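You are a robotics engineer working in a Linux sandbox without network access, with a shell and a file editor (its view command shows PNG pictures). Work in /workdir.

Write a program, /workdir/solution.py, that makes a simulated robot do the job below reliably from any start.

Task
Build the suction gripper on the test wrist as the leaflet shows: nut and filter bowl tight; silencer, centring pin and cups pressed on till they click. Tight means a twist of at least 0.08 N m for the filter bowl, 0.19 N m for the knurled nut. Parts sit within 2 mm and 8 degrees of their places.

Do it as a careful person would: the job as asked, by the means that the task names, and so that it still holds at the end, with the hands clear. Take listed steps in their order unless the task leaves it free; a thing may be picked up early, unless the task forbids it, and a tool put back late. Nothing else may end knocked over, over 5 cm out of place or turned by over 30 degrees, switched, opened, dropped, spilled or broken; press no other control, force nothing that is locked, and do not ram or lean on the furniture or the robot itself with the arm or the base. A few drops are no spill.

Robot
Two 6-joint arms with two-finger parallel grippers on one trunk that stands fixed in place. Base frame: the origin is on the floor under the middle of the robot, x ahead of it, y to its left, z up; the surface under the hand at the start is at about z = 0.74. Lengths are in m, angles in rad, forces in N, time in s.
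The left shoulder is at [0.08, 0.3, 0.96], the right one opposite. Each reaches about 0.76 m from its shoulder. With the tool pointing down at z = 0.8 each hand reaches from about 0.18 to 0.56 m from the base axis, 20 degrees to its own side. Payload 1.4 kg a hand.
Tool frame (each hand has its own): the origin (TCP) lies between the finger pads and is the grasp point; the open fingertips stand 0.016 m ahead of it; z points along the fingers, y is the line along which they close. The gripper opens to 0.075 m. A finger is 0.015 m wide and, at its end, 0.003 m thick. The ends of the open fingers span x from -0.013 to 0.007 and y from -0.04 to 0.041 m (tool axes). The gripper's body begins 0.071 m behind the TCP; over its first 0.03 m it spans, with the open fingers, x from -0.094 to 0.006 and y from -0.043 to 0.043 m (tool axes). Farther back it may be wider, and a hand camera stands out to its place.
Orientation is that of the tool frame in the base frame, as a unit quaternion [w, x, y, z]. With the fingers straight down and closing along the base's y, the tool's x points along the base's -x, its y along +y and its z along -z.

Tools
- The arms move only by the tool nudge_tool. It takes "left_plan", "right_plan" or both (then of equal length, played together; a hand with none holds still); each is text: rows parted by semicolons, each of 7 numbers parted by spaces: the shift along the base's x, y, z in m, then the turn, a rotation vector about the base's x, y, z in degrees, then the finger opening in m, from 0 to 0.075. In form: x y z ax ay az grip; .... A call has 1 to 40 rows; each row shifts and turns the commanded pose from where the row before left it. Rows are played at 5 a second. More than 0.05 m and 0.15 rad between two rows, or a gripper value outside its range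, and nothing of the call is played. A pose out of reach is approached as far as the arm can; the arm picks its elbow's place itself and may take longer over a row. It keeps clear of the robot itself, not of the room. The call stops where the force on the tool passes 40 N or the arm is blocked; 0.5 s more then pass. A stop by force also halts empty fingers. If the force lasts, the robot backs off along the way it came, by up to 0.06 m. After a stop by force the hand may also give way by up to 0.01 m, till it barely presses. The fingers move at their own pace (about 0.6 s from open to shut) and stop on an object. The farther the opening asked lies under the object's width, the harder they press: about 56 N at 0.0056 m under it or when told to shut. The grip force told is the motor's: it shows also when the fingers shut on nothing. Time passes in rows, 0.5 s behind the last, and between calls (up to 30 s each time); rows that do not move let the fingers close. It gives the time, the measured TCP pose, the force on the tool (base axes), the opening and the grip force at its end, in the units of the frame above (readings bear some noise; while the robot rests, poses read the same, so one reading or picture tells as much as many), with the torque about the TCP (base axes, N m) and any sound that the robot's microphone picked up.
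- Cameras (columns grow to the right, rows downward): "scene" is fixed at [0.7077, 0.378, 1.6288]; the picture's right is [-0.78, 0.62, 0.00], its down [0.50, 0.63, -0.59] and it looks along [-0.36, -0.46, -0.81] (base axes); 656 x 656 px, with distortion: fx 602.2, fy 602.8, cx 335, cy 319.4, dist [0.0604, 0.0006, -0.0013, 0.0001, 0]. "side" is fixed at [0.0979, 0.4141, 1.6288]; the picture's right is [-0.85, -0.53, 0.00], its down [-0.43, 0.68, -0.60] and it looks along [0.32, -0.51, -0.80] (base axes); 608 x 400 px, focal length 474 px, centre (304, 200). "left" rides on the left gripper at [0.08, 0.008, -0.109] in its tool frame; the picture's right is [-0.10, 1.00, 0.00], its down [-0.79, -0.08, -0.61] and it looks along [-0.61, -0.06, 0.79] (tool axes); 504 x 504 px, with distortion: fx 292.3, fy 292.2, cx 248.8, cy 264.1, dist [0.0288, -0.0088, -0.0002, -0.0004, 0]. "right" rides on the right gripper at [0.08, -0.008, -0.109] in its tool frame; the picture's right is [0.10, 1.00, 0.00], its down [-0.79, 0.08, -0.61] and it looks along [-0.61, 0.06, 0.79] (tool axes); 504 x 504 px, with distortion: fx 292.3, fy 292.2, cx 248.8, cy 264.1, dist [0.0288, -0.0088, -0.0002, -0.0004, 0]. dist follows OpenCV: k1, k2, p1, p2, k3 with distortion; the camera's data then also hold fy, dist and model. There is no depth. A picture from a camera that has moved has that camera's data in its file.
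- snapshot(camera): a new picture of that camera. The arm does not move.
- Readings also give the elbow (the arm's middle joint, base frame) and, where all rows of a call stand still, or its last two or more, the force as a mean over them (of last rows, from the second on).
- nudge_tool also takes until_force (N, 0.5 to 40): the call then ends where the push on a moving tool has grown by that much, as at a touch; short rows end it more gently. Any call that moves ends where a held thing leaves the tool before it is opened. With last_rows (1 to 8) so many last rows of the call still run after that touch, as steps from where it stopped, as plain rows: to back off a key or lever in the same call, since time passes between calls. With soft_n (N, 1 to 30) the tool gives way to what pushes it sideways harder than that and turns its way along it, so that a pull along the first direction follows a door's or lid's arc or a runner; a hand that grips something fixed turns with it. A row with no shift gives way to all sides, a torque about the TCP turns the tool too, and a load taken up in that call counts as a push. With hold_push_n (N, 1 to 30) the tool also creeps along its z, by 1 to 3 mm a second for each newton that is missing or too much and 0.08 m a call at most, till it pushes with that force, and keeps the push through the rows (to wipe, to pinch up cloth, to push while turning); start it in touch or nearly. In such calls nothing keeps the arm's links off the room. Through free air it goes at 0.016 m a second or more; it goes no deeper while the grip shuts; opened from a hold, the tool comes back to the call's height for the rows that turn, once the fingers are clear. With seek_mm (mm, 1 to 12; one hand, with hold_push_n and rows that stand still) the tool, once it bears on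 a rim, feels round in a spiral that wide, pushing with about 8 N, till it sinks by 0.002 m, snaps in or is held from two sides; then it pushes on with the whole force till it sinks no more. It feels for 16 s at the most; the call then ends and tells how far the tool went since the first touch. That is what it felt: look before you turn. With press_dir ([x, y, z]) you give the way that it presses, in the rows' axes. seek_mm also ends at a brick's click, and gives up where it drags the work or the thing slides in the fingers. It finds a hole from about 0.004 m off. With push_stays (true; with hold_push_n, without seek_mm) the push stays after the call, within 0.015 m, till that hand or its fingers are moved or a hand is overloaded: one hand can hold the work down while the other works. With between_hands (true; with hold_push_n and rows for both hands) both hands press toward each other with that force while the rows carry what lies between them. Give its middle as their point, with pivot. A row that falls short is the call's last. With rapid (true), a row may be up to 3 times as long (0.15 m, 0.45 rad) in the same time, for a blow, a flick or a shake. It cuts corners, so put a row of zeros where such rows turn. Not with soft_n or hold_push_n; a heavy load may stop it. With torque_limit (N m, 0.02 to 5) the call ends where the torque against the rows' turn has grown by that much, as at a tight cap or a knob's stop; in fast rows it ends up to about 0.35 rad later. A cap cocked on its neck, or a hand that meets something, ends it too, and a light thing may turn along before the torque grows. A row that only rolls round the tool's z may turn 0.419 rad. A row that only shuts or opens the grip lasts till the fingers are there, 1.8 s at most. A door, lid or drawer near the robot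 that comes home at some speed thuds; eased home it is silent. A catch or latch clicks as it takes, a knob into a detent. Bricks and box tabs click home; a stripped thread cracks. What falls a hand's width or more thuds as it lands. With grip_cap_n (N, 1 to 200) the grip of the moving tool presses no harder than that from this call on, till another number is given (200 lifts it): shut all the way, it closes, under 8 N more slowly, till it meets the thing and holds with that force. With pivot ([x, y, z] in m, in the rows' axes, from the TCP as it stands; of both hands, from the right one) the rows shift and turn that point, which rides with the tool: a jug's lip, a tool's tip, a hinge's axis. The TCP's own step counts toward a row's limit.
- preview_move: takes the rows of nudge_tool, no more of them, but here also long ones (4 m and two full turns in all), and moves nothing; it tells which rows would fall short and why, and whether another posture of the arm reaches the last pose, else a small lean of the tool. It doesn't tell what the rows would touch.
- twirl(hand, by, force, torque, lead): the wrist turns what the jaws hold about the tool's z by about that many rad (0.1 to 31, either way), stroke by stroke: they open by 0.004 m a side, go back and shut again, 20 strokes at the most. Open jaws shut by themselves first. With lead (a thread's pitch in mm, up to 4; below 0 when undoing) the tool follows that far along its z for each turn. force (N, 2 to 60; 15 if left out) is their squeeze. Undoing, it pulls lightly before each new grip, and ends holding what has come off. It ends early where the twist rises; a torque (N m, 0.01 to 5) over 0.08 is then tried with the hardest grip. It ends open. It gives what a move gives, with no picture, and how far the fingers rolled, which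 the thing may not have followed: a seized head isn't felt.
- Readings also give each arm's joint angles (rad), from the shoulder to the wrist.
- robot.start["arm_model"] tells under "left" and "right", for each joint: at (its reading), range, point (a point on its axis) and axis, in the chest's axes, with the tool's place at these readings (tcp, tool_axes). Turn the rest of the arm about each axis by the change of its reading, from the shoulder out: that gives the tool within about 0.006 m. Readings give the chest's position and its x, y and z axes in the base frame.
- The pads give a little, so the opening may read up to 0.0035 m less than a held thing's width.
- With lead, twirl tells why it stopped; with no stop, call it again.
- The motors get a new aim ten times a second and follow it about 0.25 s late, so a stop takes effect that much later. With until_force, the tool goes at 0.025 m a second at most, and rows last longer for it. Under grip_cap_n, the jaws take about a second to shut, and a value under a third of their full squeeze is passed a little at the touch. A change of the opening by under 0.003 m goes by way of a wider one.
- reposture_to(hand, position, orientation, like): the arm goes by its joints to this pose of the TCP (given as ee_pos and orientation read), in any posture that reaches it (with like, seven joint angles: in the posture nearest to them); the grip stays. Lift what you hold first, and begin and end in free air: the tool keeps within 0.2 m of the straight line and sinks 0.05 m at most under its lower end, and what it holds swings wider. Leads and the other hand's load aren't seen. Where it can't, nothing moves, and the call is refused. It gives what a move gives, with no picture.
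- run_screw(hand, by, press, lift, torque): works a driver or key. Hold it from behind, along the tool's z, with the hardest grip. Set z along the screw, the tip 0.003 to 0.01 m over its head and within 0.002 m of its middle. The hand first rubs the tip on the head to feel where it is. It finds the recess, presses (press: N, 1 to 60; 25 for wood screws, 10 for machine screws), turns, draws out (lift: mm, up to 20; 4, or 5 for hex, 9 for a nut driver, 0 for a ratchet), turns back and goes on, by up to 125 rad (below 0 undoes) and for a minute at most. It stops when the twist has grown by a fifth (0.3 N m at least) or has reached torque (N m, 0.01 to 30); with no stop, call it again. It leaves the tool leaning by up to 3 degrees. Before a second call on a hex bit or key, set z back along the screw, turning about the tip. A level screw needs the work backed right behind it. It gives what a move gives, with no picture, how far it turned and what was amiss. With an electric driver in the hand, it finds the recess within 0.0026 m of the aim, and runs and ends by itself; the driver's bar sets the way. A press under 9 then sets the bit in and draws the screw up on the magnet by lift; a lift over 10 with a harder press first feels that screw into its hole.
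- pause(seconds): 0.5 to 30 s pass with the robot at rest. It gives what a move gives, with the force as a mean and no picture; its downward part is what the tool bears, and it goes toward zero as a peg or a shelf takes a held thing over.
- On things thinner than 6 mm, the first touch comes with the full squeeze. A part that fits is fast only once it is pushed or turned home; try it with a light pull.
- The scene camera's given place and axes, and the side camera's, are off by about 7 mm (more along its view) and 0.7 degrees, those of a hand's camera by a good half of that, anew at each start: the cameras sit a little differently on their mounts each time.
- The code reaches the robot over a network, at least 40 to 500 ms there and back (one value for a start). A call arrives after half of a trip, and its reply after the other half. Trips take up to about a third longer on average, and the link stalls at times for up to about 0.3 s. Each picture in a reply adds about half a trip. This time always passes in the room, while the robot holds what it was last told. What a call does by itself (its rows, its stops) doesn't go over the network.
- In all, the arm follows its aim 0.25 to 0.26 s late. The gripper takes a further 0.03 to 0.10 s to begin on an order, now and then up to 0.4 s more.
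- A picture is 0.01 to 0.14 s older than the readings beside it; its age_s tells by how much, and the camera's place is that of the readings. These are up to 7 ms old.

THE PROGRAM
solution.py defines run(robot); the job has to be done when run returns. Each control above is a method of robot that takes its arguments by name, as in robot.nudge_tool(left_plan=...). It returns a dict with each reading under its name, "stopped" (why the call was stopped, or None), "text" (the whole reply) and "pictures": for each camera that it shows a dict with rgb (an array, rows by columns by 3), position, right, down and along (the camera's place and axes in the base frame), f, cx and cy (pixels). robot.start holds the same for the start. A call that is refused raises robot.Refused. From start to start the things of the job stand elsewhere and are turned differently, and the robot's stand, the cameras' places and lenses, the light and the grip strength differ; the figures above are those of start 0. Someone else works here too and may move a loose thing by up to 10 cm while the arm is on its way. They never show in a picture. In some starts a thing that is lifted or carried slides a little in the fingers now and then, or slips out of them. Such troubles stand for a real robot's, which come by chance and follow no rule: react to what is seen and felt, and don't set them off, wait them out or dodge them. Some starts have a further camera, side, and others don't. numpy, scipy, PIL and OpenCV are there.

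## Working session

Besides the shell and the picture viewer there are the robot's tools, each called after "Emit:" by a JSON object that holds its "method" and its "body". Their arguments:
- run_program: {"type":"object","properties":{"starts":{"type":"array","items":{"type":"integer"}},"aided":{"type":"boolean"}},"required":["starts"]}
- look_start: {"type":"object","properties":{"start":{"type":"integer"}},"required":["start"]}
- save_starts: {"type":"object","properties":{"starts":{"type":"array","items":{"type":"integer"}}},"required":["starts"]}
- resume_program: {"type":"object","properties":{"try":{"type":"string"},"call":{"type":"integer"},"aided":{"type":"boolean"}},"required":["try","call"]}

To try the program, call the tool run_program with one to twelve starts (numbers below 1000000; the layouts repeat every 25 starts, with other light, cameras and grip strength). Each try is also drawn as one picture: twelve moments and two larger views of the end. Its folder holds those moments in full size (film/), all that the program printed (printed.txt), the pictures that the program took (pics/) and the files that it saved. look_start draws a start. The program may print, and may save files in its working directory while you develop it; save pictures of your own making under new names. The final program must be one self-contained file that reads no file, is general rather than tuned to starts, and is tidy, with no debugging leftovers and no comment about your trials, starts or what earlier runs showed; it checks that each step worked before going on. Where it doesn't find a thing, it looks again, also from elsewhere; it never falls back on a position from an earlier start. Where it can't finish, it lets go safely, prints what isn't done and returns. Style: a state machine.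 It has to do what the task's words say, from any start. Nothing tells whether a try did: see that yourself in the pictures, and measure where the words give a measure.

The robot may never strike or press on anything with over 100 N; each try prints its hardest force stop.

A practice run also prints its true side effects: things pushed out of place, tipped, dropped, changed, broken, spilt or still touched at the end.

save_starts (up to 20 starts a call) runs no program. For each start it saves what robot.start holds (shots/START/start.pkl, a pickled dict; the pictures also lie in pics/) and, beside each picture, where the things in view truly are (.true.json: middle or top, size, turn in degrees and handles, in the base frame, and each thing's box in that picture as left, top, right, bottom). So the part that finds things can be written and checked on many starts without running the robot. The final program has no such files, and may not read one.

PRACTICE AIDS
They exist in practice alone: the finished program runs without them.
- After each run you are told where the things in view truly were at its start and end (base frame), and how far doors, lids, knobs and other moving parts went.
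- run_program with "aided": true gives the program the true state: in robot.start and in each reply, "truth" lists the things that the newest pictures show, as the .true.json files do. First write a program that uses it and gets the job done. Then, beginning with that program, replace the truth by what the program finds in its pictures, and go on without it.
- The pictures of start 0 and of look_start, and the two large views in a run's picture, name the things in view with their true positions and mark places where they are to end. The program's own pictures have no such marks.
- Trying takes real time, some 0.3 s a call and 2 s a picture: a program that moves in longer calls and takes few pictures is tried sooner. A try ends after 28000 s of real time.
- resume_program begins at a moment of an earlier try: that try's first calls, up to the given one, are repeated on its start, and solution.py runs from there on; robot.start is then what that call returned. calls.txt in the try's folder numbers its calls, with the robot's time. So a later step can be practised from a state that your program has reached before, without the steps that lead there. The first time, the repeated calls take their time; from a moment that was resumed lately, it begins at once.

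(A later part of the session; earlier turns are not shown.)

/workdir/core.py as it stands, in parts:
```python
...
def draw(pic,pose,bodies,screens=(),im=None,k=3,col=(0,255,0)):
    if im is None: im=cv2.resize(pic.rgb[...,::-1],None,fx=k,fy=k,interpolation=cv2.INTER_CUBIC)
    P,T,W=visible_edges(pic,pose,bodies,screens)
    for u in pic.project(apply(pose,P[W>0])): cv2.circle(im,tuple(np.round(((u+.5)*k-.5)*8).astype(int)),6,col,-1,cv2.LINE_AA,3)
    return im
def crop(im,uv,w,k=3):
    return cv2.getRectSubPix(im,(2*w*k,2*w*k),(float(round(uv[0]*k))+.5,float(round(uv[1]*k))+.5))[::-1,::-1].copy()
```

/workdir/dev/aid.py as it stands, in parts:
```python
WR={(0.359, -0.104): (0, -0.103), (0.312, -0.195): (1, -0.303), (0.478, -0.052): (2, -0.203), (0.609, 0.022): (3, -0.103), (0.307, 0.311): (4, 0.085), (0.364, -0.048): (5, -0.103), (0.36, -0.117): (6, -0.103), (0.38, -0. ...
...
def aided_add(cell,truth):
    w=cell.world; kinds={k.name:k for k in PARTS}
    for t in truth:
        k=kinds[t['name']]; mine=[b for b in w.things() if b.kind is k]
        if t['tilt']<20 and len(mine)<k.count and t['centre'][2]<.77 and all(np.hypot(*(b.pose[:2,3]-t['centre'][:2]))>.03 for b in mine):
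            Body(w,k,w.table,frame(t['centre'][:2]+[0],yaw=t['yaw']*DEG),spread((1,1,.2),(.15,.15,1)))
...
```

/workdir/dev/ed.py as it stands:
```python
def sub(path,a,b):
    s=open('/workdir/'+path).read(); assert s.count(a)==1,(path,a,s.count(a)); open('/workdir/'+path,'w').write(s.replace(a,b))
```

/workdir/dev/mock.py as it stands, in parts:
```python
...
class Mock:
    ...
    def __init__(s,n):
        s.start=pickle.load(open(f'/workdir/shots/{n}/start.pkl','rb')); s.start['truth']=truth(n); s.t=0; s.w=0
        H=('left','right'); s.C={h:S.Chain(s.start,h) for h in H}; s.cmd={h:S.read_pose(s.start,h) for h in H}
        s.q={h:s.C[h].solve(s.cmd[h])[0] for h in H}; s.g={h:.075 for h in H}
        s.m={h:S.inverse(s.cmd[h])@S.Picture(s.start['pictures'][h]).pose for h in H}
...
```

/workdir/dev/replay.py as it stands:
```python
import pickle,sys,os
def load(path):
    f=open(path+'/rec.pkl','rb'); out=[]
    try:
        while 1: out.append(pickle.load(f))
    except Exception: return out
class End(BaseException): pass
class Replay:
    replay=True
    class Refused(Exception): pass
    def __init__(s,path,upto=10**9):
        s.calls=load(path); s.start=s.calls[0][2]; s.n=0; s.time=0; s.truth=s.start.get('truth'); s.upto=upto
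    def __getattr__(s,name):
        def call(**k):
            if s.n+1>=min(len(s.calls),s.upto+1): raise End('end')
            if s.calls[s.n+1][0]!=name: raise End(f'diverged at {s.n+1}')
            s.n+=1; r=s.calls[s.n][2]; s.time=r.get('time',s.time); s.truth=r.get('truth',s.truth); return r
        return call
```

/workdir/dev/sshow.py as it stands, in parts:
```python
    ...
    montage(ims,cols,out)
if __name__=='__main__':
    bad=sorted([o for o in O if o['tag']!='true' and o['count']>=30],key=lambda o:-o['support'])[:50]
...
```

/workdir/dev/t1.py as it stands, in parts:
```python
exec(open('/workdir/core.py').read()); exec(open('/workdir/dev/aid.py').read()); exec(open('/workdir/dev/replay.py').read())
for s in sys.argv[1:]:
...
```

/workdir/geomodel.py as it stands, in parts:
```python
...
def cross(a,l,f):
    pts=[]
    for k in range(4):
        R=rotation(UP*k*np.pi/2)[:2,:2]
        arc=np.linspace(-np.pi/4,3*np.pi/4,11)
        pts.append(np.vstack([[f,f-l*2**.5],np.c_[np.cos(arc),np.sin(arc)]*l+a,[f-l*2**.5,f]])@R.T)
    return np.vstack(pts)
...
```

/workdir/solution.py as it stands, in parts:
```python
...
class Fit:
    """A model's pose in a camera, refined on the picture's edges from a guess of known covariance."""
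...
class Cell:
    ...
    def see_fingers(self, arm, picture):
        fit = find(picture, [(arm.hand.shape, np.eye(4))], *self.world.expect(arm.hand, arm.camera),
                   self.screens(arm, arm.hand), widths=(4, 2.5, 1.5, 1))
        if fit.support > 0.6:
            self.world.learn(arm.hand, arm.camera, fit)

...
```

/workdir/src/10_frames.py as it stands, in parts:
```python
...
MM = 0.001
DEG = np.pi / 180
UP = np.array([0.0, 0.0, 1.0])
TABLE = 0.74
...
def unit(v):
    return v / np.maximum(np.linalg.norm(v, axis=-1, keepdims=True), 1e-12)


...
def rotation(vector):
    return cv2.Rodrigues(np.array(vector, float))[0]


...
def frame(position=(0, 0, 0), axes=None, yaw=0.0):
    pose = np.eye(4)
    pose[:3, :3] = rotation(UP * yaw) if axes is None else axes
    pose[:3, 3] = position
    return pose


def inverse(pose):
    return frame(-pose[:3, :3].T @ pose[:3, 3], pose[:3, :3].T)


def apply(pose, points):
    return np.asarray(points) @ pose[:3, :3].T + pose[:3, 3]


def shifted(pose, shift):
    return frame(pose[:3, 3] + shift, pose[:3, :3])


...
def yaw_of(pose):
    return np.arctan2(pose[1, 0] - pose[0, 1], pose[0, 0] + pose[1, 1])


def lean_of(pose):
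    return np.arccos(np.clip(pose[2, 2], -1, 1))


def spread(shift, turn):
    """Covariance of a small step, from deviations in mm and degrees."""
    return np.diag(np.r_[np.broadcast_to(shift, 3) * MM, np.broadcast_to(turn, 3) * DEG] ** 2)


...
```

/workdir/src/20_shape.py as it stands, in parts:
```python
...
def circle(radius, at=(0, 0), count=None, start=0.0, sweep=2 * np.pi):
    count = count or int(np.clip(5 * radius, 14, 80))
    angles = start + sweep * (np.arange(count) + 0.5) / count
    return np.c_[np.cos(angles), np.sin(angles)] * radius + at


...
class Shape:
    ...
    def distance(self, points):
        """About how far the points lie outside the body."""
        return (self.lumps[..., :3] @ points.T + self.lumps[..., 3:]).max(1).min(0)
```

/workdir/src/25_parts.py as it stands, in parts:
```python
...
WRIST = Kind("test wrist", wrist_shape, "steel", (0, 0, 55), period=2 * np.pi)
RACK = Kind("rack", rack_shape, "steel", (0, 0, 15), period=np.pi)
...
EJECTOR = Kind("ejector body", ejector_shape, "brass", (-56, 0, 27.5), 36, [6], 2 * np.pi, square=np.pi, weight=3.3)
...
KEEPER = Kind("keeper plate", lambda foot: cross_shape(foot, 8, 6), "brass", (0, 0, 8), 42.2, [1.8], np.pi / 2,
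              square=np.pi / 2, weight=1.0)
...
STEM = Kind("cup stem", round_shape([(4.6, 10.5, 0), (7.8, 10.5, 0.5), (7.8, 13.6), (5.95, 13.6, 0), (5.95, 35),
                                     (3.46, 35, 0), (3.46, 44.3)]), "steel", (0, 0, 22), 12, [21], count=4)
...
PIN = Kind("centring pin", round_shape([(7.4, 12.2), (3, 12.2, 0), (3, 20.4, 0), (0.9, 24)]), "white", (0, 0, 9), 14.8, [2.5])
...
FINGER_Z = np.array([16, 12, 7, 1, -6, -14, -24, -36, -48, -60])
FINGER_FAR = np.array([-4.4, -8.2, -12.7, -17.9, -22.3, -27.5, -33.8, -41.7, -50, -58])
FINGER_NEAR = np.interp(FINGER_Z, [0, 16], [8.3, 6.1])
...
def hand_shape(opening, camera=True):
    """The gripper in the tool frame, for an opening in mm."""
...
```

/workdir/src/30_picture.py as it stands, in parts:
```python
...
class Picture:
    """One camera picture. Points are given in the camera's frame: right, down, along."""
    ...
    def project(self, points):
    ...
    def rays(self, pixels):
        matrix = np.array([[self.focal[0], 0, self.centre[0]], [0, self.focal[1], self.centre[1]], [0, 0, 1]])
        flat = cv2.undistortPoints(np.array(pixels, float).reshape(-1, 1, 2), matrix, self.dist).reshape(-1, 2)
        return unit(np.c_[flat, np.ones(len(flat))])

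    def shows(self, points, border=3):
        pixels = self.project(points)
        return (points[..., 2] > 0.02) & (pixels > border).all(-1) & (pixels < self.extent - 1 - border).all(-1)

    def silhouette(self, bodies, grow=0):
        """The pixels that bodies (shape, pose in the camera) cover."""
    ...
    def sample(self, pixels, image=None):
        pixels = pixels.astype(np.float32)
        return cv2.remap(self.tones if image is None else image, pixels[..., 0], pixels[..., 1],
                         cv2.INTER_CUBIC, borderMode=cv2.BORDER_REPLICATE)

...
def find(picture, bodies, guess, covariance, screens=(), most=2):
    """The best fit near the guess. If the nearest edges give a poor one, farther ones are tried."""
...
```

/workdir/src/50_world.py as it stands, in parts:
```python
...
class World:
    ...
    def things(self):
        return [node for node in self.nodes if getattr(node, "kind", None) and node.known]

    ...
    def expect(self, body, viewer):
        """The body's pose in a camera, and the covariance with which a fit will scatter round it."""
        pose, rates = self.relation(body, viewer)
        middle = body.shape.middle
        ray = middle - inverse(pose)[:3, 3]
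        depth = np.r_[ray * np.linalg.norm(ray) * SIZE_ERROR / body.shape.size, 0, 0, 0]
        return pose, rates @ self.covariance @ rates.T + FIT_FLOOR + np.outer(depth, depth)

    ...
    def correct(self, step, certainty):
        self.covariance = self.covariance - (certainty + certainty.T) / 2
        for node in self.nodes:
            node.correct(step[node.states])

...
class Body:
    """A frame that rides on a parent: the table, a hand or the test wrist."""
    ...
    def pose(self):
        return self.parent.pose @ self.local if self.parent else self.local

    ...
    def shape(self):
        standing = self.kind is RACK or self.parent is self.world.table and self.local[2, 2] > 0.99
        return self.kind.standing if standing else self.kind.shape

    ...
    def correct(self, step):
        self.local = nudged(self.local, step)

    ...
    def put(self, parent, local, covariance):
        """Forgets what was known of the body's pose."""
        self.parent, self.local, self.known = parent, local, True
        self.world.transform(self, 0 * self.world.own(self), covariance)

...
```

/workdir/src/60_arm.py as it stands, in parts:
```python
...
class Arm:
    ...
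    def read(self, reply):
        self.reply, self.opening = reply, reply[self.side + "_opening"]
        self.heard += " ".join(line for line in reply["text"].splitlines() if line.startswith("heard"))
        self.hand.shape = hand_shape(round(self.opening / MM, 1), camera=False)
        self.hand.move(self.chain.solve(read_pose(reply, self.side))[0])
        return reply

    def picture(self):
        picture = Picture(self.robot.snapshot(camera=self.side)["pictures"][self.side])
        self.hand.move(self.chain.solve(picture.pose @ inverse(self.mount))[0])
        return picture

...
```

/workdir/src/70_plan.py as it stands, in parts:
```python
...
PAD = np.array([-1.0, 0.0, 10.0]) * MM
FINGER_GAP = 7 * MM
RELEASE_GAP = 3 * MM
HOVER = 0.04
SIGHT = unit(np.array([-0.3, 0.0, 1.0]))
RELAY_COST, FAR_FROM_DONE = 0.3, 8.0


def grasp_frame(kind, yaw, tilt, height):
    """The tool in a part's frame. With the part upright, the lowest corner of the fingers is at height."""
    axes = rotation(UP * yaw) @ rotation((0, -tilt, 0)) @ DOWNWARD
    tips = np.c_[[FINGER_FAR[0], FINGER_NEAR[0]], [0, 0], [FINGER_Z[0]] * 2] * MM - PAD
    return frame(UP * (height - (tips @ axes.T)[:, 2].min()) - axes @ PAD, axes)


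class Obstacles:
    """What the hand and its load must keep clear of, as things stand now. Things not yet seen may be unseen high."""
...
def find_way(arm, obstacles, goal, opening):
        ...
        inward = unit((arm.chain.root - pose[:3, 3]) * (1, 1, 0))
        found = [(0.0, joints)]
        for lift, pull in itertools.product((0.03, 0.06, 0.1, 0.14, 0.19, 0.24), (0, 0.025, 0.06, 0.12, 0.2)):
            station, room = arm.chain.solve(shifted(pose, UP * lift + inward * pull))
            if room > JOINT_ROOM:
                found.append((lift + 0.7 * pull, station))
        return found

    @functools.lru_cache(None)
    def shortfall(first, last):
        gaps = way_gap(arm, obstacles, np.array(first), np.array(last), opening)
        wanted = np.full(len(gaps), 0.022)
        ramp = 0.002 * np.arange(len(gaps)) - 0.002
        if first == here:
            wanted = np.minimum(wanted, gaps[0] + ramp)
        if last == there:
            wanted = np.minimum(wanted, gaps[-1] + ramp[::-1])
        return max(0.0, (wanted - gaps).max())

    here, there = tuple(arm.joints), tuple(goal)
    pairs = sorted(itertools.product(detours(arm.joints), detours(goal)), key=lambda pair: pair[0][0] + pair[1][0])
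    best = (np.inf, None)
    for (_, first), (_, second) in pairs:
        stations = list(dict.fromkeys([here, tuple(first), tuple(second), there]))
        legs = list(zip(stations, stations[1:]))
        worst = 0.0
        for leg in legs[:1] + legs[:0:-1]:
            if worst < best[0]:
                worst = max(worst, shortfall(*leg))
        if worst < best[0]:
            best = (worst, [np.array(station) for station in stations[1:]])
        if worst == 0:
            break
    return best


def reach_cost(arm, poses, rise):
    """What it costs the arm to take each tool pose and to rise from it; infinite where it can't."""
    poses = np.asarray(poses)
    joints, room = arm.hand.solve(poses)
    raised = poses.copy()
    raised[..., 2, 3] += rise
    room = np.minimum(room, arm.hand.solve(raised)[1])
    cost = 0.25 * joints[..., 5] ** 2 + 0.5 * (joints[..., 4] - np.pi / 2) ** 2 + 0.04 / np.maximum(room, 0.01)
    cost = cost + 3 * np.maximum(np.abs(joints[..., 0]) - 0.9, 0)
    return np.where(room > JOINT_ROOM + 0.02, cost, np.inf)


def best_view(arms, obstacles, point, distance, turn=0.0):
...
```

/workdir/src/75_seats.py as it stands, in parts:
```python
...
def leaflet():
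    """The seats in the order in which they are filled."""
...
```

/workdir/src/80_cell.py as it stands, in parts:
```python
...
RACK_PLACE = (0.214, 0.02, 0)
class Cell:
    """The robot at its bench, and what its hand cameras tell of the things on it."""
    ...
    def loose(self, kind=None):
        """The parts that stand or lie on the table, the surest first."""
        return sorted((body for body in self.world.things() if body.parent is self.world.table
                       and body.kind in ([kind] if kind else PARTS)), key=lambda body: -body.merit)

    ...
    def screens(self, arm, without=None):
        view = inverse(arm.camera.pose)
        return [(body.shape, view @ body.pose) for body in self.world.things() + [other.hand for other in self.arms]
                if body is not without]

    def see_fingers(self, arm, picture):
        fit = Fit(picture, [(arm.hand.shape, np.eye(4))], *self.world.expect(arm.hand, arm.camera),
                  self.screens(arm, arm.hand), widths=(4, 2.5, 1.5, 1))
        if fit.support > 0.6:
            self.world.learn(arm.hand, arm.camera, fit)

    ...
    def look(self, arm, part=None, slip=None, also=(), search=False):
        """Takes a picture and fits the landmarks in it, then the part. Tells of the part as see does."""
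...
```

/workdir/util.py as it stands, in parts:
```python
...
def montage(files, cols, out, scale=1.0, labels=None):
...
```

```bash
cd /workdir && python - <<'E'
import sys; sys.path.insert(0,'dev')
from ed import sub
sub('src/80_cell.py','''        fit = Fit(picture, [(arm.hand.shape, np.eye(4))], *self.world.expect(arm.hand, arm.camera),
                  self.screens(arm, arm.hand), widths=(4, 2.5, 1.5, 1))
        if fit.support > 0.6:''','''        fit = find(picture, [(arm.hand.shape, np.eye(4))], *self.world.expect(arm.hand, arm.camera),
                   self.screens(arm, arm.hand))
        if fit.support > 0.58:''')
s=open('src/70_plan.py').read()
a=s.index('@functools.lru_cache(None)\ndef grasps_of'); 
s=s[:a]+'''@functools.lru_cache(None)
def standing_grasps(kind):
    """Candidate grasps of a standing part, as tool poses in its frame, and their costs."""
    yaws = np.arange(0, 2 * np.pi - 0.1, kind.square or 15 * DEG)
    choices = list(itertools.product(yaws, range(-20, 51, 5), enumerate(kind.heights)))
    return (np.array([grasp_frame(kind, yaw, tilt * DEG, height) for yaw, tilt, (_, height) in choices]),
            np.array([((tilt - 12) / 22) ** 2 + 0.3 * rank for _, tilt, (rank, _) in choices]))


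def lying_grasps(kind, pose):
    """The same for a round part on its side: the fingers close level and end just over the table."""
    up, floor = pose[2, :3], apply(pose, kind.shape.corners)[:, 2].min()
    grasps, costs = [], []
    for side, tilt in itertools.product((-1, 1), np.arange(-45, 51, 5) * DEG):
        grasp = grasp_frame(kind, np.arctan2(-side * up[1], -side * up[0]), tilt + side * lean_of(pose), kind.heights[0])
        lack = floor + TIP_CLEARANCE - apply(pose @ grasp, TIPS)[:, 2].min()
        grasps.append(shifted(grasp, max(lack, 0) * up * (1, 1, 0) / (up[:2] @ up[:2])))
        costs.append(((tilt - 5 * DEG) / (45 * DEG)) ** 2)
    return np.array(grasps), np.array(costs)


def grasps_of(kind, pose):
    return standing_grasps(kind) if stands(pose) else lying_grasps(kind, pose)


def alike(kind, pose):
    """The poses that look the same as this one."""
    return np.array([pose @ frame(yaw=yaw) for yaw in np.arange(0, 2 * np.pi - 0.1, kind.period or 15 * DEG)])


def cramp(obstacles, kind, pose, gap, floor=0.012):
    """A cost for how near the hand, opened round a part, comes to other things; infinite if too near."""
    clear = obstacles.gap(hand_shape(round((kind.width + 2 * gap) / MM)), pose, 0.01, floor)
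    return (0.01 - clear) * 150 if clear > 0.001 else np.inf


class Move:
    """One carry of a part: by which arm, with what grasp and how much room for the fingers, and to what pose."""

    def __init__(self, cost=np.inf, arm=None, grasp=None, gap=None, goal=None):
        self.cost, self.arm, self.grasp, self.gap, self.goal = cost, arm, grasp, gap, goal


class Carry:
    """Plans how to move one part, from the table or as a hand holds it."""

    def __init__(self, arms, obstacles, part):
        self.arms, self.obstacles, self.kind, self.start = arms, obstacles, part.kind, part.pose
        self.holder = next((arm for arm in arms if arm.load is part), None)
        if self.holder:
            self.grasps = inverse(part.local)[None]
            self.costs = [np.array([0.0 if arm is self.holder else np.inf]) for arm in arms]
        else:
            self.grasps, costs = grasps_of(part.kind, part.pose)
            self.costs = [costs + reach_cost(arm, part.pose @ self.grasps, HOVER) for arm in arms]
        self.taking = functools.lru_cache(None)(self.taking)

    def taking(self, index):
        """What it costs to get the fingers round the part with a grasp, and the room to leave them."""
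        if self.holder:
            return 0.0, None
        return min((cramp(self.obstacles, self.kind, self.start @ self.grasps[index], gap) + extra, gap)
                   for gap, extra in FINGER_GAPS)

    def to(self, goals, rise, extras=0.0, limit=np.inf):
        """The cheapest move to one of the goals, each of which costs extras more."""
        totals = np.full((len(self.arms), len(self.grasps), len(goals)), np.inf)
        for arm, costs, total in zip(self.arms, self.costs, totals):
            able = costs < limit
            if able.any():
                total[able] = costs[able, None] + extras + reach_cost(arm, goals @ self.grasps[able, None], rise)
        best, checks = Move(limit), 0
        for index in np.argsort(totals, axis=None):
            a, g, k = np.unravel_index(index, totals.shape)
            if totals[a, g, k] >= best.cost or checks > 250:
                break
            cost = totals[a, g, k] + self.taking(g)[0]
            if cost < best.cost:
                cost, checks = cost + cramp(self.obstacles, self.kind, goals[k] @ self.grasps[g], RELEASE_GAP), checks + 1
            if cost < best.cost:
                best = Move(cost, self.arms[a], self.grasps[g], self.taking(g)[1], goals[k])
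        return best

    def stops(self, rest):
        """Poses on the table with room for the part, and a cost for how crowded each is."""
        obstacles, round_ = self.obstacles, stands(rest) and not self.kind.period
        x, y = np.meshgrid(np.arange(-0.21, 0.03, 0.02), np.arange(-0.32, 0.33, 0.02))
        spots = np.c_[x.ravel(), y.ravel(), 0 * x.ravel()] + np.r_[obstacles.wrist[:2], obstacles.table]
        clear = np.min([shape.distance(apply(inverse(pose), spots + UP * 0.005)) for shape, pose in obstacles.bodies], 0)
        clear -= self.kind.shape.radius if stands(rest) else 2 * self.kind.shape.size
        yaws = [0.0] if round_ else np.arange(0, (self.kind.period or 2 * np.pi) - 0.1, 15 * DEG)
        return (np.array([frame(spot, yaw=yaw) @ rest for spot in spots[clear > 0.012] for yaw in yaws]).reshape(-1, 4, 4),
                np.repeat(25 * np.maximum(0.045 - clear[clear > 0.012], 0), len(yaws)))

    def aside(self, goals, rise, limit=np.inf, rest=np.eye(4)):
        """The cheapest move to a place on the table, counting in the move from there to one of the goals."""
        grasps, costs = grasps_of(self.kind, rest)
        stops, crowding = self.stops(rest)
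        onward = np.full(len(stops), FAR_FROM_DONE)
        for arm in self.arms:
            placing = costs[:, None] + reach_cost(arm, goals @ grasps[:, None], rise)
            for g, k in enumerate(placing.argmin(1)):
                if placing[g, k] < FAR_FROM_DONE and len(stops):
                    cost = placing[g, k] + cramp(self.obstacles, self.kind, goals[k] @ grasps[g], RELEASE_GAP)
                    onward = np.minimum(onward, cost + reach_cost(arm, stops @ grasps[g], HOVER))
        extras = onward + crowding + RELAY_COST
        keep = np.argsort(extras)[:500]
        turns = alike(self.kind, np.eye(4))[::1 if self.kind.period else 2]
        if not stands(rest):
            turns = self.level_turns(rest)
        stops, extras = (stops[keep, None] @ turns).reshape(-1, 4, 4), np.repeat(extras[keep], len(turns))
        return self.to(stops, HOVER, extras, limit) if len(stops) else Move(limit)

    def level_turns(self, rest):
        """The turns about its own axis with which the part lies as at rest and the fingers close level."""
        across, level = self.grasps[0, :2, 1], rest[1, :2]
        yaw = np.arctan2(*level[::-1]) - np.arctan2(*across[::-1])
        return np.array([frame(yaw=yaw), frame(yaw=yaw + np.pi)])

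    def best(self, goals, rise):
        """The next move toward one of the goals, and whether it gets there."""
        direct = self.to(goals, rise)
        relay = self.aside(goals, rise, direct.cost) if direct.cost > EASY else Move()
        if not (direct.arm or relay.arm or self.kind.period):
            relay = self.aside(goals, rise, rest=self.kind.rests[1])
        return (relay, False) if relay.arm else (direct, True)
'''
s=s.replace('''FINGER_GAP = 7 * MM
''','''TIPS = np.c_[[FINGER_FAR[0], FINGER_NEAR[0]], [0, 0], [FINGER_Z[0]] * 2] * MM
TIP_CLEARANCE = 1.5 * MM
FINGER_GAPS = ((7 * MM, 0.0), (4 * MM, 1.0))
''').replace('RELAY_COST, FAR_FROM_DONE = 0.3, 8.0','RELAY_COST, EASY, FAR_FROM_DONE = 0.3, 2.0, 12.0')
s=s.replace('''    tips = np.c_[[FINGER_FAR[0], FINGER_NEAR[0]], [0, 0], [FINGER_Z[0]] * 2] * MM - PAD
    return frame(UP * (height - (tips @ axes.T)[:, 2].min()) - axes @ PAD, axes)''','''    return frame(UP * (height - ((TIPS - PAD) @ axes.T)[:, 2].min()) - axes @ PAD, axes)''').replace('def grasp_frame(kind, yaw','def grasp_frame(yaw').replace('grasp_frame(kind, ','grasp_frame(')
open('src/70_plan.py','w').write(s)
sub('src/87_screw.py','grasp_frame(kind, ','grasp_frame(')
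sub('src/10_frames.py','def spread(','''def stands(pose):
    return pose[2, 2] > 0.95


def spread(''')
E
sed -n 66,95p src/10_frames.py; cat core.py; cat > dev/plan_all.py <<'E'
exec(open('/workdir/core.py').read()); exec(open('/workdir/dev/aid.py').read())
import json,glob,pickle
WP={9:(.441,-.351),14:(.493,-.053),18:(.493,.047),24:(.493,-.303)}
W={n:WP.get(n,(.493,y)) for n,y in WR.values()}
def truth(n):
    T={}
    for m in (n,n+25):
      for f in glob.glob(f'/workdir/shots/{m}/pics/*.true.json'):
        for t in json.load(open(f))['things']: T[t['name'],tuple(np.round(t['centre'],2))]=t
    return list(T.values())
def setup(n):
    start=pickle.load(open(f'/workdir/shots/{n}/start.pkl','rb')); cell=Cell(type('R',(),dict(start=start))); w=cell.world
    cell.wrist=Body(w,WRIST,w.table,frame((*W[n],0),yaw=-np.pi/2),spread(1,1)); Body(w,RACK,cell.wrist,frame(RACK_PLACE),spread(1,1)); T=truth(n); aided_add(cell,T)
    for t in T:
        if t['tilt']>20:
            R=rotation(UP*t['yaw']*DEG)@rotation((0,t['tilt']*DEG,0)); Body(w,STEM,w.table,frame(np.array(t['centre'])-UP*TABLE-R@(0,0,.022),R),spread(1,1))
    return cell
tilt=lambda m:'%s%d'%(m.arm.side[0],round(np.degrees(np.arctan2(-m.grasp[2,0],-m.grasp[2,2]))))
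def one(n):
    cell=setup(n); w=cell.world; s='%2d'%n; t=time.time()
    for seat in leaflet():
        P=cell.loose(seat.kind)
        part=P[0] if P else Body(w,seat.kind,w.table,frame(),spread(1,1)); goals=alike(seat.kind,cell.wrist.pose@frame(UP*(seat.base.height if seat.base else 0))@seat.local if not (seat.base and seat.base.part) else seat.base.part.pose@seat.local); rise=seat.gates[0]-seat.height+.016; m=Move(goal=goals[0])
        if P:
            e=''
            for k in range(4):
                m,direct=Carry(cell.arms,Obstacles(w,cell.wrist,[part]),part).best(goals,rise)
                if direct: break
                e+=tilt(m)+('!%.0f'%m.cost)+'>'; part.local=inverse(w.table.pose)@m.goal
            if e or m.cost>3 or not stands(part.pose): s+=' '+seat.kind.name.split()[-1][:3]+':'+e+(tilt(m)+('!%.0f'%m.cost) if m.arm else 'NONE')
        part.put(cell.wrist,inverse(cell.wrist.pose)@(m.goal if m.goal is not None else goals[0]),spread(1,1)); part.seat=seat; seat.part=part
    return s+' %ds'%(time.time()-t)
if __name__=='__main__':
    import multiprocessing as mp
    for s in mp.Pool(2).imap(one,[int(a) for a in sys.argv[1:]] or range(25)): print(s,flush=True)
E
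export OMP_NUM_THREADS=1 OPENBLAS_NUM_THREADS=1; time python dev/plan_all.py
```

```text
def yaw_of(pose):
    return np.arctan2(pose[1, 0] - pose[0, 1], pose[0, 0] + pose[1, 1])


def lean_of(pose):
    return np.arccos(np.clip(pose[2, 2], -1, 1))


def stands(pose):
    return pose[2, 2] > 0.95


def spread(shift, turn):
    """Covariance of a small step, from deviations in mm and degrees."""
    return np.diag(np.r_[np.broadcast_to(shift, 3) * MM, np.broadcast_to(turn, 3) * DEG] ** 2)


def in_own_axes(pose, covariance):
    """The covariance of a step in the outer frame's axes, in those of the pose."""
    axes = np.kron(np.eye(2), pose[:3, :3])
    return axes.T @ covariance @ axes


def about(point, covariance):
    """The covariance of a step whose turns go round the point instead of the origin."""
    return adjoint(frame(point)) @ covariance @ adjoint(frame(point)).T

import glob as _g, pickle, json, sys, time
for _f in sorted(_g.glob('/workdir/src/[0-9]*.py')): exec(compile(open(_f).read(),_f,'exec'),globals())
np.set_printoptions(precision=3,suppress=True,linewidth=170)
def draw(pic,pose,bodies,screens=(),im=None,k=3,col=(0,255,0)):
    if im is None: im=cv2.resize(pic.rgb[...,::-1],None,fx=k,fy=k,interpolation=cv2.INTER_CUBIC)
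    P,T,W=visible_edges(pic,pose,bodies,screens)
    for u in pic.project(apply(pose,P[W>0])): cv2.circle(im,tuple(np.round(((u+.5)*k-.5)*8).astype(int)),6,col,-1,cv2.LINE_AA,3)
    return im
def crop(im,uv,w,k=3):
    return cv2.getRectSubPix(im,(2*w*k,2*w*k),(float(round(uv[0]*k))+.5,float(round(uv[1]*k))+.5))[::-1,::-1].copy()
 0 bod:l15!3>r15!2 cup:r45!5 10s
 1 ste:NONE 14s
 2 bod:NONE pla:l30!2>r15!1 9s
 3 cou:l35!4>r20!2 bod:l15!4>r15!2 man:l10!3>r25!2 9s
 4 ele:r20!2>l10!1 ste:r25!1>l15!0 cup:r40!3>l15!0 12s
 5 bod:l15!3>r20!2 pla:l15!2>r15!1 3s
 6 bod:l5!3>r15!2 pla:l30!2>r15!1 15s
 7 ele:l45!3 man:l10!2>r20!1 ste:NONE pla:l15!2>r20!1 13s
 8 cou:l10!3>r20!2 bod:l10!3>r20!2 7s
 9 4s
10 man:l20!2>r15!1 3s
11 cou:l20!4>r20!2 bod:l5!4>r20!2 sil:l35!3>r15!1 pla:l15!2>r15!1 12s
12 cou:l35!3 ele:r10!2>l15!1 pla:l30!3>l25!2 14s
13 6s
14 cou:r10!3>r20!2 bod:NONE man:l10!2>r20!2 ste:l45!3 pla:l10!2>r20!1 14s
15 cou:r10!3>r25!2 bod:l10!3>l35!3 pla:l30!3>l25!2 10s
16 ste:l40!3 pin:r15!2>l15!1 25s
17 10s
18 ele:r10!1>l15!1 ste:r25!1>l20!0 38s
19 ste:NONE pin:NONE 25s
20 cou:l15!3>r25!2 bod:r35!3 9s
21 6s
22 cou:l10!3>l25!2 bod:l10!4>r30!2 19s
23 bod:l10!4>r30!2 pla:NONE 10s
24 cou:r15!2>r20!2 pla:r30!2>r15!1 18s
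real	2m55.696s
user	5m6.738s
sys	0m13.795s
```

```bash
cd /workdir && export OMP_NUM_THREADS=1 OPENBLAS_NUM_THREADS=1; cat > dev/t2.py <<'E'
import sys; sys.path.insert(0,'/workdir/dev')
from plan_all import *
import plan_all as P
ims=[]
for n,kind in ((1,STEM),(7,STEM),(2,EJECTOR),(14,EJECTOR),(19,STEM),(19,PIN),(23,KEEPER)):
    cell=setup(n); w=cell.world
    for part in cell.loose(kind):
        ob=Obstacles(w,cell.wrist,[part]); c=Carry(cell.arms,ob,part); best=[]
        for a,costs in enumerate(c.costs):
            best+=[(costs[g]+c.taking(g)[0],a,g) for g in np.flatnonzero(costs<np.inf)]
        if min(best+[(np.inf,)])[0]<np.inf and stands(part.pose): continue
        gaps=sorted([(round(1000*ob.gap(hand_shape(round((kind.width+8*MM)/MM)),part.pose@c.grasps[g],.01,.012),1),a,g) for _,a,g in best])[::-1]
        print(n,kind.name,part.pose[:3,3],'rel',part.pose[:2,3]-cell.wrist.pose[:2,3],'axis',part.pose[:3,2],'yaw',round(yaw_of(part.pose)/DEG),'reachable',len(best),gaps[:3])
        im=np.full((300,300,3),255,np.uint8); c0=part.pose[:2,3]; px=lambda p:np.int32(np.c_[150-(p[:,1]-c0[1])*900,150-(p[:,0]-c0[0])*900])
        for b in w.things():
            for pc in b.shape.pieces: cv2.polylines(im,[cv2.convexHull(px(apply(b.pose,pc)))],True,(0,0,255) if b is part else (0,0,0),1)
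        cv2.polylines(im,[px(cell.wrist.pose[:2,3]+np.array([(.17,-.205),(.17,.235)]))],False,(255,0,0)); cv2.putText(im,'%d %s'%(n,kind.name),(2,12),0,.45,(0,0,0)); ims.append(im)
sys.path.insert(0,'/workdir'); from util import *
montage(ims,4,'v/a.png')
E
python dev/t2.py
```

```text
1 cup stem [ 0.576 -0.379  0.749] rel [ 0.083 -0.076] axis [-0.785  0.613 -0.087] yaw 142 reachable 9 [(np.float64(-6.2), 1, np.int64(11)), (np.float64(-6.9), 1, np.int64(15)), (np.float64(-6.9), 1, np.int64(14))]
7 cup stem [ 0.502 -0.122  0.745] rel [ 0.009 -0.07 ] axis [0.939 0.182 0.292] yaw 11 reachable 9 [(np.float64(-1.5), 1, np.int64(33)), (np.float64(-1.5), 1, np.int64(32)), (np.float64(-1.5), 1, np.int64(31))]
2 ejector body [ 0.59 -0.04  0.74] rel [0.097 0.163] axis [0. 0. 1.] yaw 67 reachable 4 [(np.float64(-1.2), 1, np.int64(11)), (np.float64(-9.8), 1, np.int64(12)), (np.float64(-11.3), 1, np.int64(14))]
14 ejector body [ 0.461 -0.13   0.74 ] rel [-0.032 -0.077] axis [0. 0. 1.] yaw 177 reachable 17 [(np.float64(-1.6), 1, np.int64(29)), (np.float64(-1.6), 1, np.int64(28)), (np.float64(-1.6), 1, np.int64(27))]
19 centring pin [ 0.544 -0.571  0.74 ] rel [ 0.051 -0.268] axis [0. 0. 1.] yaw 128 reachable 58 [(np.float64(0.6), 1, np.int64(233)), (np.float64(0.1), 1, np.int64(234)), (np.float64(-0.1), 1, np.int64(249))]
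23 keeper plate [0.684 0.258 0.74 ] rel [0.191 0.261] axis [0. 0. 1.] yaw 53 reachable 2 [(np.float64(-0.0), 0, np.int64(58)), (np.float64(-0.9), 0, np.int64(59))]
```

View /workdir/v/a.png

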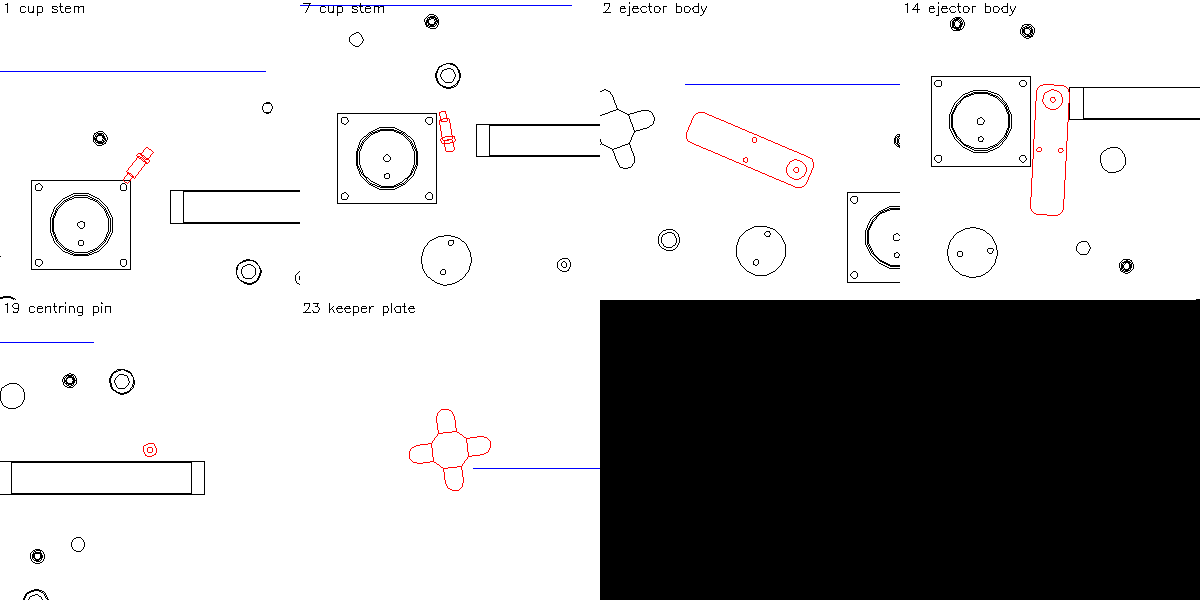

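```bash
cd /workdir && export OMP_NUM_THREADS=1 OPENBLAS_NUM_THREADS=1; python - <<'E'
import json,glob
for n in (1,26,7,32):
    print(n,{(tuple(t['centre']),t['yaw'],t['tilt']) for f in glob.glob(f'shots/{n}/pics/*.true.json') for t in json.load(open(f))['things'] if t['tilt']>10})
E
cat > dev/t3.py <<'E'
exec(open('/workdir/core.py').read()); exec(open('/workdir/dev/aid.py').read()); exec(open('/workdir/dev/replay.py').read()); sys.path.insert(0,'/workdir')
from util import *
ims=[]
for s in ('1','7'):
    R=Replay('runs/020_start'+s); b=Cell(R); b.toppled.add(STEM); got=[]
    for name,k,r in R.calls[1:]:
        R.n+=1
        if name=='nudge_tool':
            for a in b.arms: a.read(r)
            continue
        R.n-=1; arm=b.arms[k['camera']=='right']; b.look(arm,search=True)
        for x in b.loose(STEM):
            p=inverse(arm.camera.pose)@x.pose
            if not stands(x.pose) and b.picture.shows(apply(p,x.shape.corners),20).all() and np.linalg.norm(p[:3,3])<.36:
                uv=b.picture.project(apply(p,x.shape.middle)); got.append(crop(draw(b.picture,p,[(x.shape,np.eye(4))],b.screens(arm,x),k=4),uv,38,4)); print(s,R.n,x.pose[:3,3],x.pose[:3,2],x.hits,round(x.merit,2))
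    ims+=got[-4:]
montage(ims,4,'v/a.png')
E
python dev/t3.py
```

```text
1 {((0.559, -0.366, 0.747), 142.0, 95)}
26 {((0.559, -0.366, 0.747), 142.0, 95)}
7 {((0.523, -0.118, 0.751), 11.0, 73)}
32 {((0.523, -0.118, 0.751), 11.0, 73)}
1 22 [ 0.548 -0.385  0.748] [ 0.539  0.84  -0.053] 2 0.57
1 24 [ 0.548 -0.386  0.748] [ 0.541  0.839 -0.053] 3 0.6
7 24 [ 0.519 -0.139  0.748] [ 0.273  0.962 -0.02 ] 0 0.44
7 30 [ 0.518 -0.141  0.749] [0.27  0.963 0.009] 1 0.42
```

View /workdir/v/a.png

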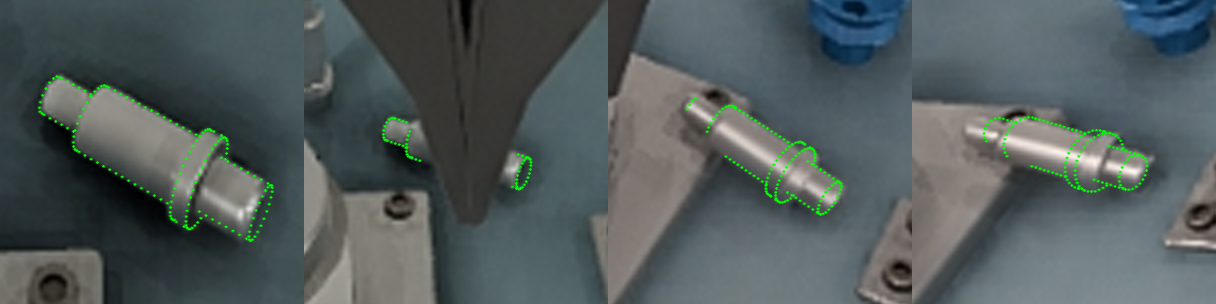

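```bash
cd /workdir && export OMP_NUM_THREADS=1 OPENBLAS_NUM_THREADS=1; cat > dev/t4.py <<'E'
exec(open('/workdir/core.py').read()); exec(open('/workdir/dev/aid.py').read()); exec(open('/workdir/dev/replay.py').read()); sys.path.insert(0,'/workdir')
from util import *
ims=[]
for s in sys.argv[1:]:
    R=Replay('runs/020_start'+s); b=Cell(R); pics=[]
    for name,k,r in R.calls[1:]:
        R.n+=1
        if name=='nudge_tool':
            for a in b.arms: a.read(r)
            continue
        R.n-=1; arm=b.arms[k['camera']=='right']; b.look(arm,search=True); pics.append((b.picture,inverse(arm.camera.pose)))
    w=b.wrist.pose[:3,3]
    for c in ((.18,.215,0),(.18,-.185,0)):
        ok=[(p,v) for p,v in pics[3:] if p.shows(apply(v,w+c),50) and not p.silhouette([(b.arms[0].hand.shape,inverse(b.arms[0].camera.local))],25)[tuple(p.project(apply(v,w+c))[::-1].astype(int))]]
        if not ok: continue
        p,v=min(ok,key=lambda q:np.linalg.norm(apply(q[1],w+c))); im=cv2.resize(p.rgb[...,::-1],None,fx=2,fy=2)
        for a,e in (((.18,.215,0),(.18,-.185,0)),(c,np.array(c)+.3*np.array((.5,0,.866)))):
            for u in p.project(apply(v,w+np.linspace(a,e,41 if a[0]==e[0] else 31))): cv2.circle(im,tuple(np.int32(u*2)),2,(0,0,255),-1)
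        ims.append(crop(im,p.project(apply(v,w+c+UP*.02)),75,2))
montage(ims,4,'v/a.png')
E
python dev/t4.py 2 9 18 14
```

```text
(no output)
```

View /workdir/v/a.png

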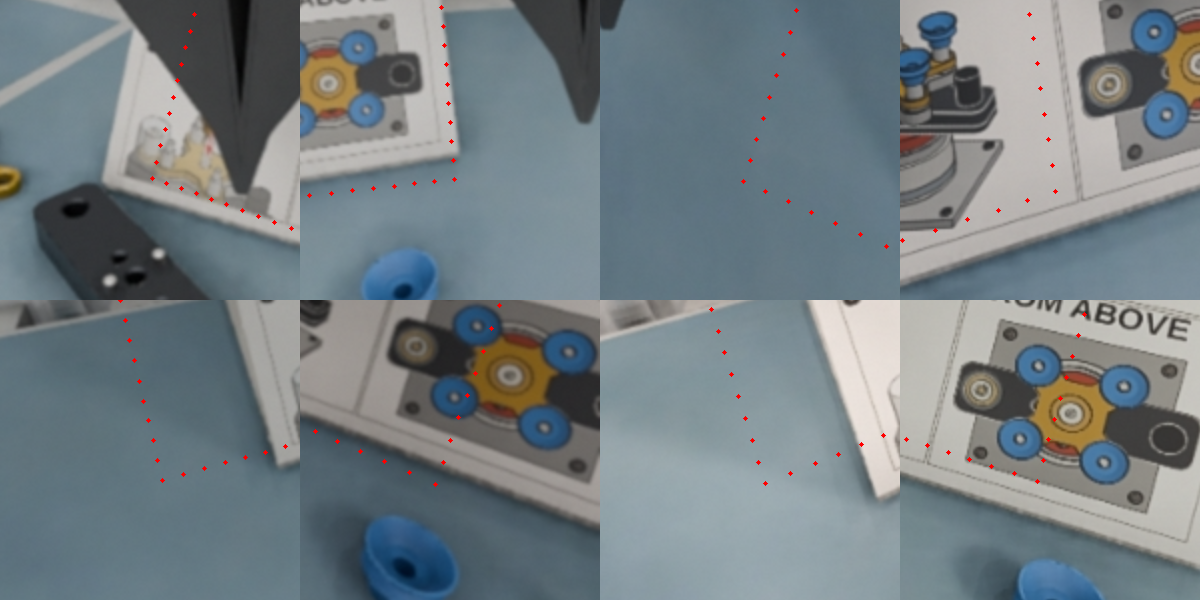

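```bash
cd /workdir && export OMP_NUM_THREADS=1 OPENBLAS_NUM_THREADS=1; cat > dev/t5.py <<'E'
exec(open('/workdir/core.py').read()); exec(open('/workdir/dev/aid.py').read()); exec(open('/workdir/dev/replay.py').read()); sys.path.insert(0,'/workdir')
from util import *
for s in sys.argv[1:]:
    R=Replay('runs/020_start'+s); b=Cell(R); pics=[]
    for name,k,r in R.calls[1:]:
        R.n+=1
        if name=='nudge_tool':
            for a in b.arms: a.read(r)
            continue
        R.n-=1; arm=b.arms[k['camera']=='right']; b.look(arm,search=True); pics.append((r['pictures'][arm.side],arm.side,arm.joints,arm.hand.play.copy()))
    out=[]
    for d,side,q,play in pics:
        arm=b.arms[side=='right']; arm.hand.joints,arm.hand.play=q,play; arm.hand.correct(np.zeros(30)); out.append((d,arm.camera.pose,arm.camera.local))
    pickle.dump((out,b.wrist.pose,R.start['pictures']),open(f'v/cal_{s}.pkl','wb'))
E
echo 1 7 20 9 19 2 14 6 10 11 18 24 | xargs -P2 -n6 python dev/t5.py; python - <<'E'
import pickle,cv2,sys,numpy as np
sys.path.insert(0,'/workdir'); from util import *
o,w,st=pickle.load(open('v/cal_14.pkl','rb'))
ims=[np.asarray(o[i][0]['rgb'])[::-1,::-1,::-1][:400].copy() for i in (0,1)]+[np.asarray(st['scene']['rgb'])[100:500,:504,::-1].copy()]
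montage(ims,3,'v/a.png')
E
```

```text
(no output)
```

View /workdir/v/a.png

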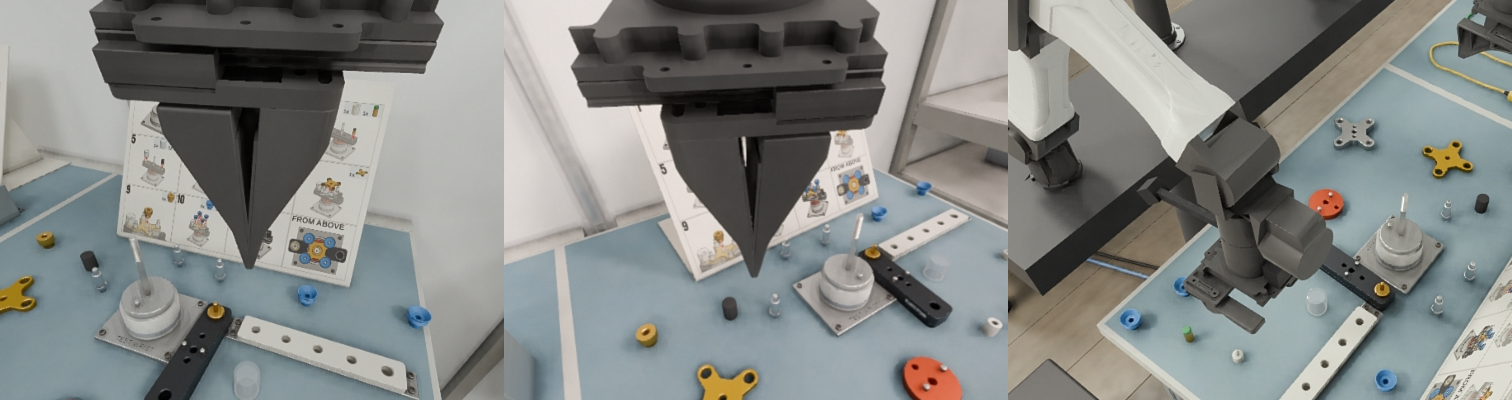

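```bash
cd /workdir && export OMP_NUM_THREADS=1 OPENBLAS_NUM_THREADS=1; cat > dev/t6.py <<'E'
exec(open('/workdir/core.py').read()); sys.path.insert(0,'/workdir'); from util import *
o,w,st=pickle.load(open('v/cal_14.pkl','rb')); P=[Picture(d) for d,_,_ in o]
def ray(i,u,v): return o[i][1][:3,3],o[i][1][:3,:3]@P[i].rays([(503-u,503-v)])[0]
def hit(i,u,v,z=.742): e,r=ray(i,u,v); return e+r*(z-e[2])/r[2]
L,Rr=hit(0,117,234),hit(0,351,287); print(L,Rr,hit(1,193,280),hit(1,375,200),np.linalg.norm(L-Rr),w[:3,3])
n0=np.cross(ray(0,117,234)[1],ray(0,130,102)[1]); n1=np.cross(ray(1,193,280)[1],ray(1,128,105)[1]); d=unit(np.cross(n0,n1)); d*=np.sign(d[2]); print(d,np.degrees(np.arccos(d[2])))
y=unit(L-Rr); d=unit(d-y*(d@y)); c=(L+Rr)/2
a,h=np.meshgrid(np.arange(230,-230,-1)*MM,np.arange(340,-20,-1)*MM); X=c+a[...,None]*y+h[...,None]*d; ims=[]
for i in range(len(o)):
    q=apply(inverse(o[i][1]),X.reshape(-1,3)).reshape(X.shape); ok=P[i].shows(q); uv=P[i].project(q); im=P[i].sample(uv,P[i].rgb)[...,::-1].copy()
    sil=P[i].silhouette([(hand_shape(0.),inverse(o[i][2]))],4); ok&=P[i].sample(uv,np.uint8(sil))==0; im[~ok]=0; ims.append((ok.sum(),im))
ims=[im for _,im in sorted(ims,key=lambda t:-t[0])[:3]]
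montage(ims,3,'v/a.png')
E
python dev/t6.py
```

```text
[0.636 0.125 0.742] [ 0.652 -0.301  0.742] [0.633 0.12  0.742] [ 0.641 -0.292  0.742] 0.426397351355666 [ 0.493 -0.053  0.739]
[0.48  0.007 0.877] 28.704869653432535
```

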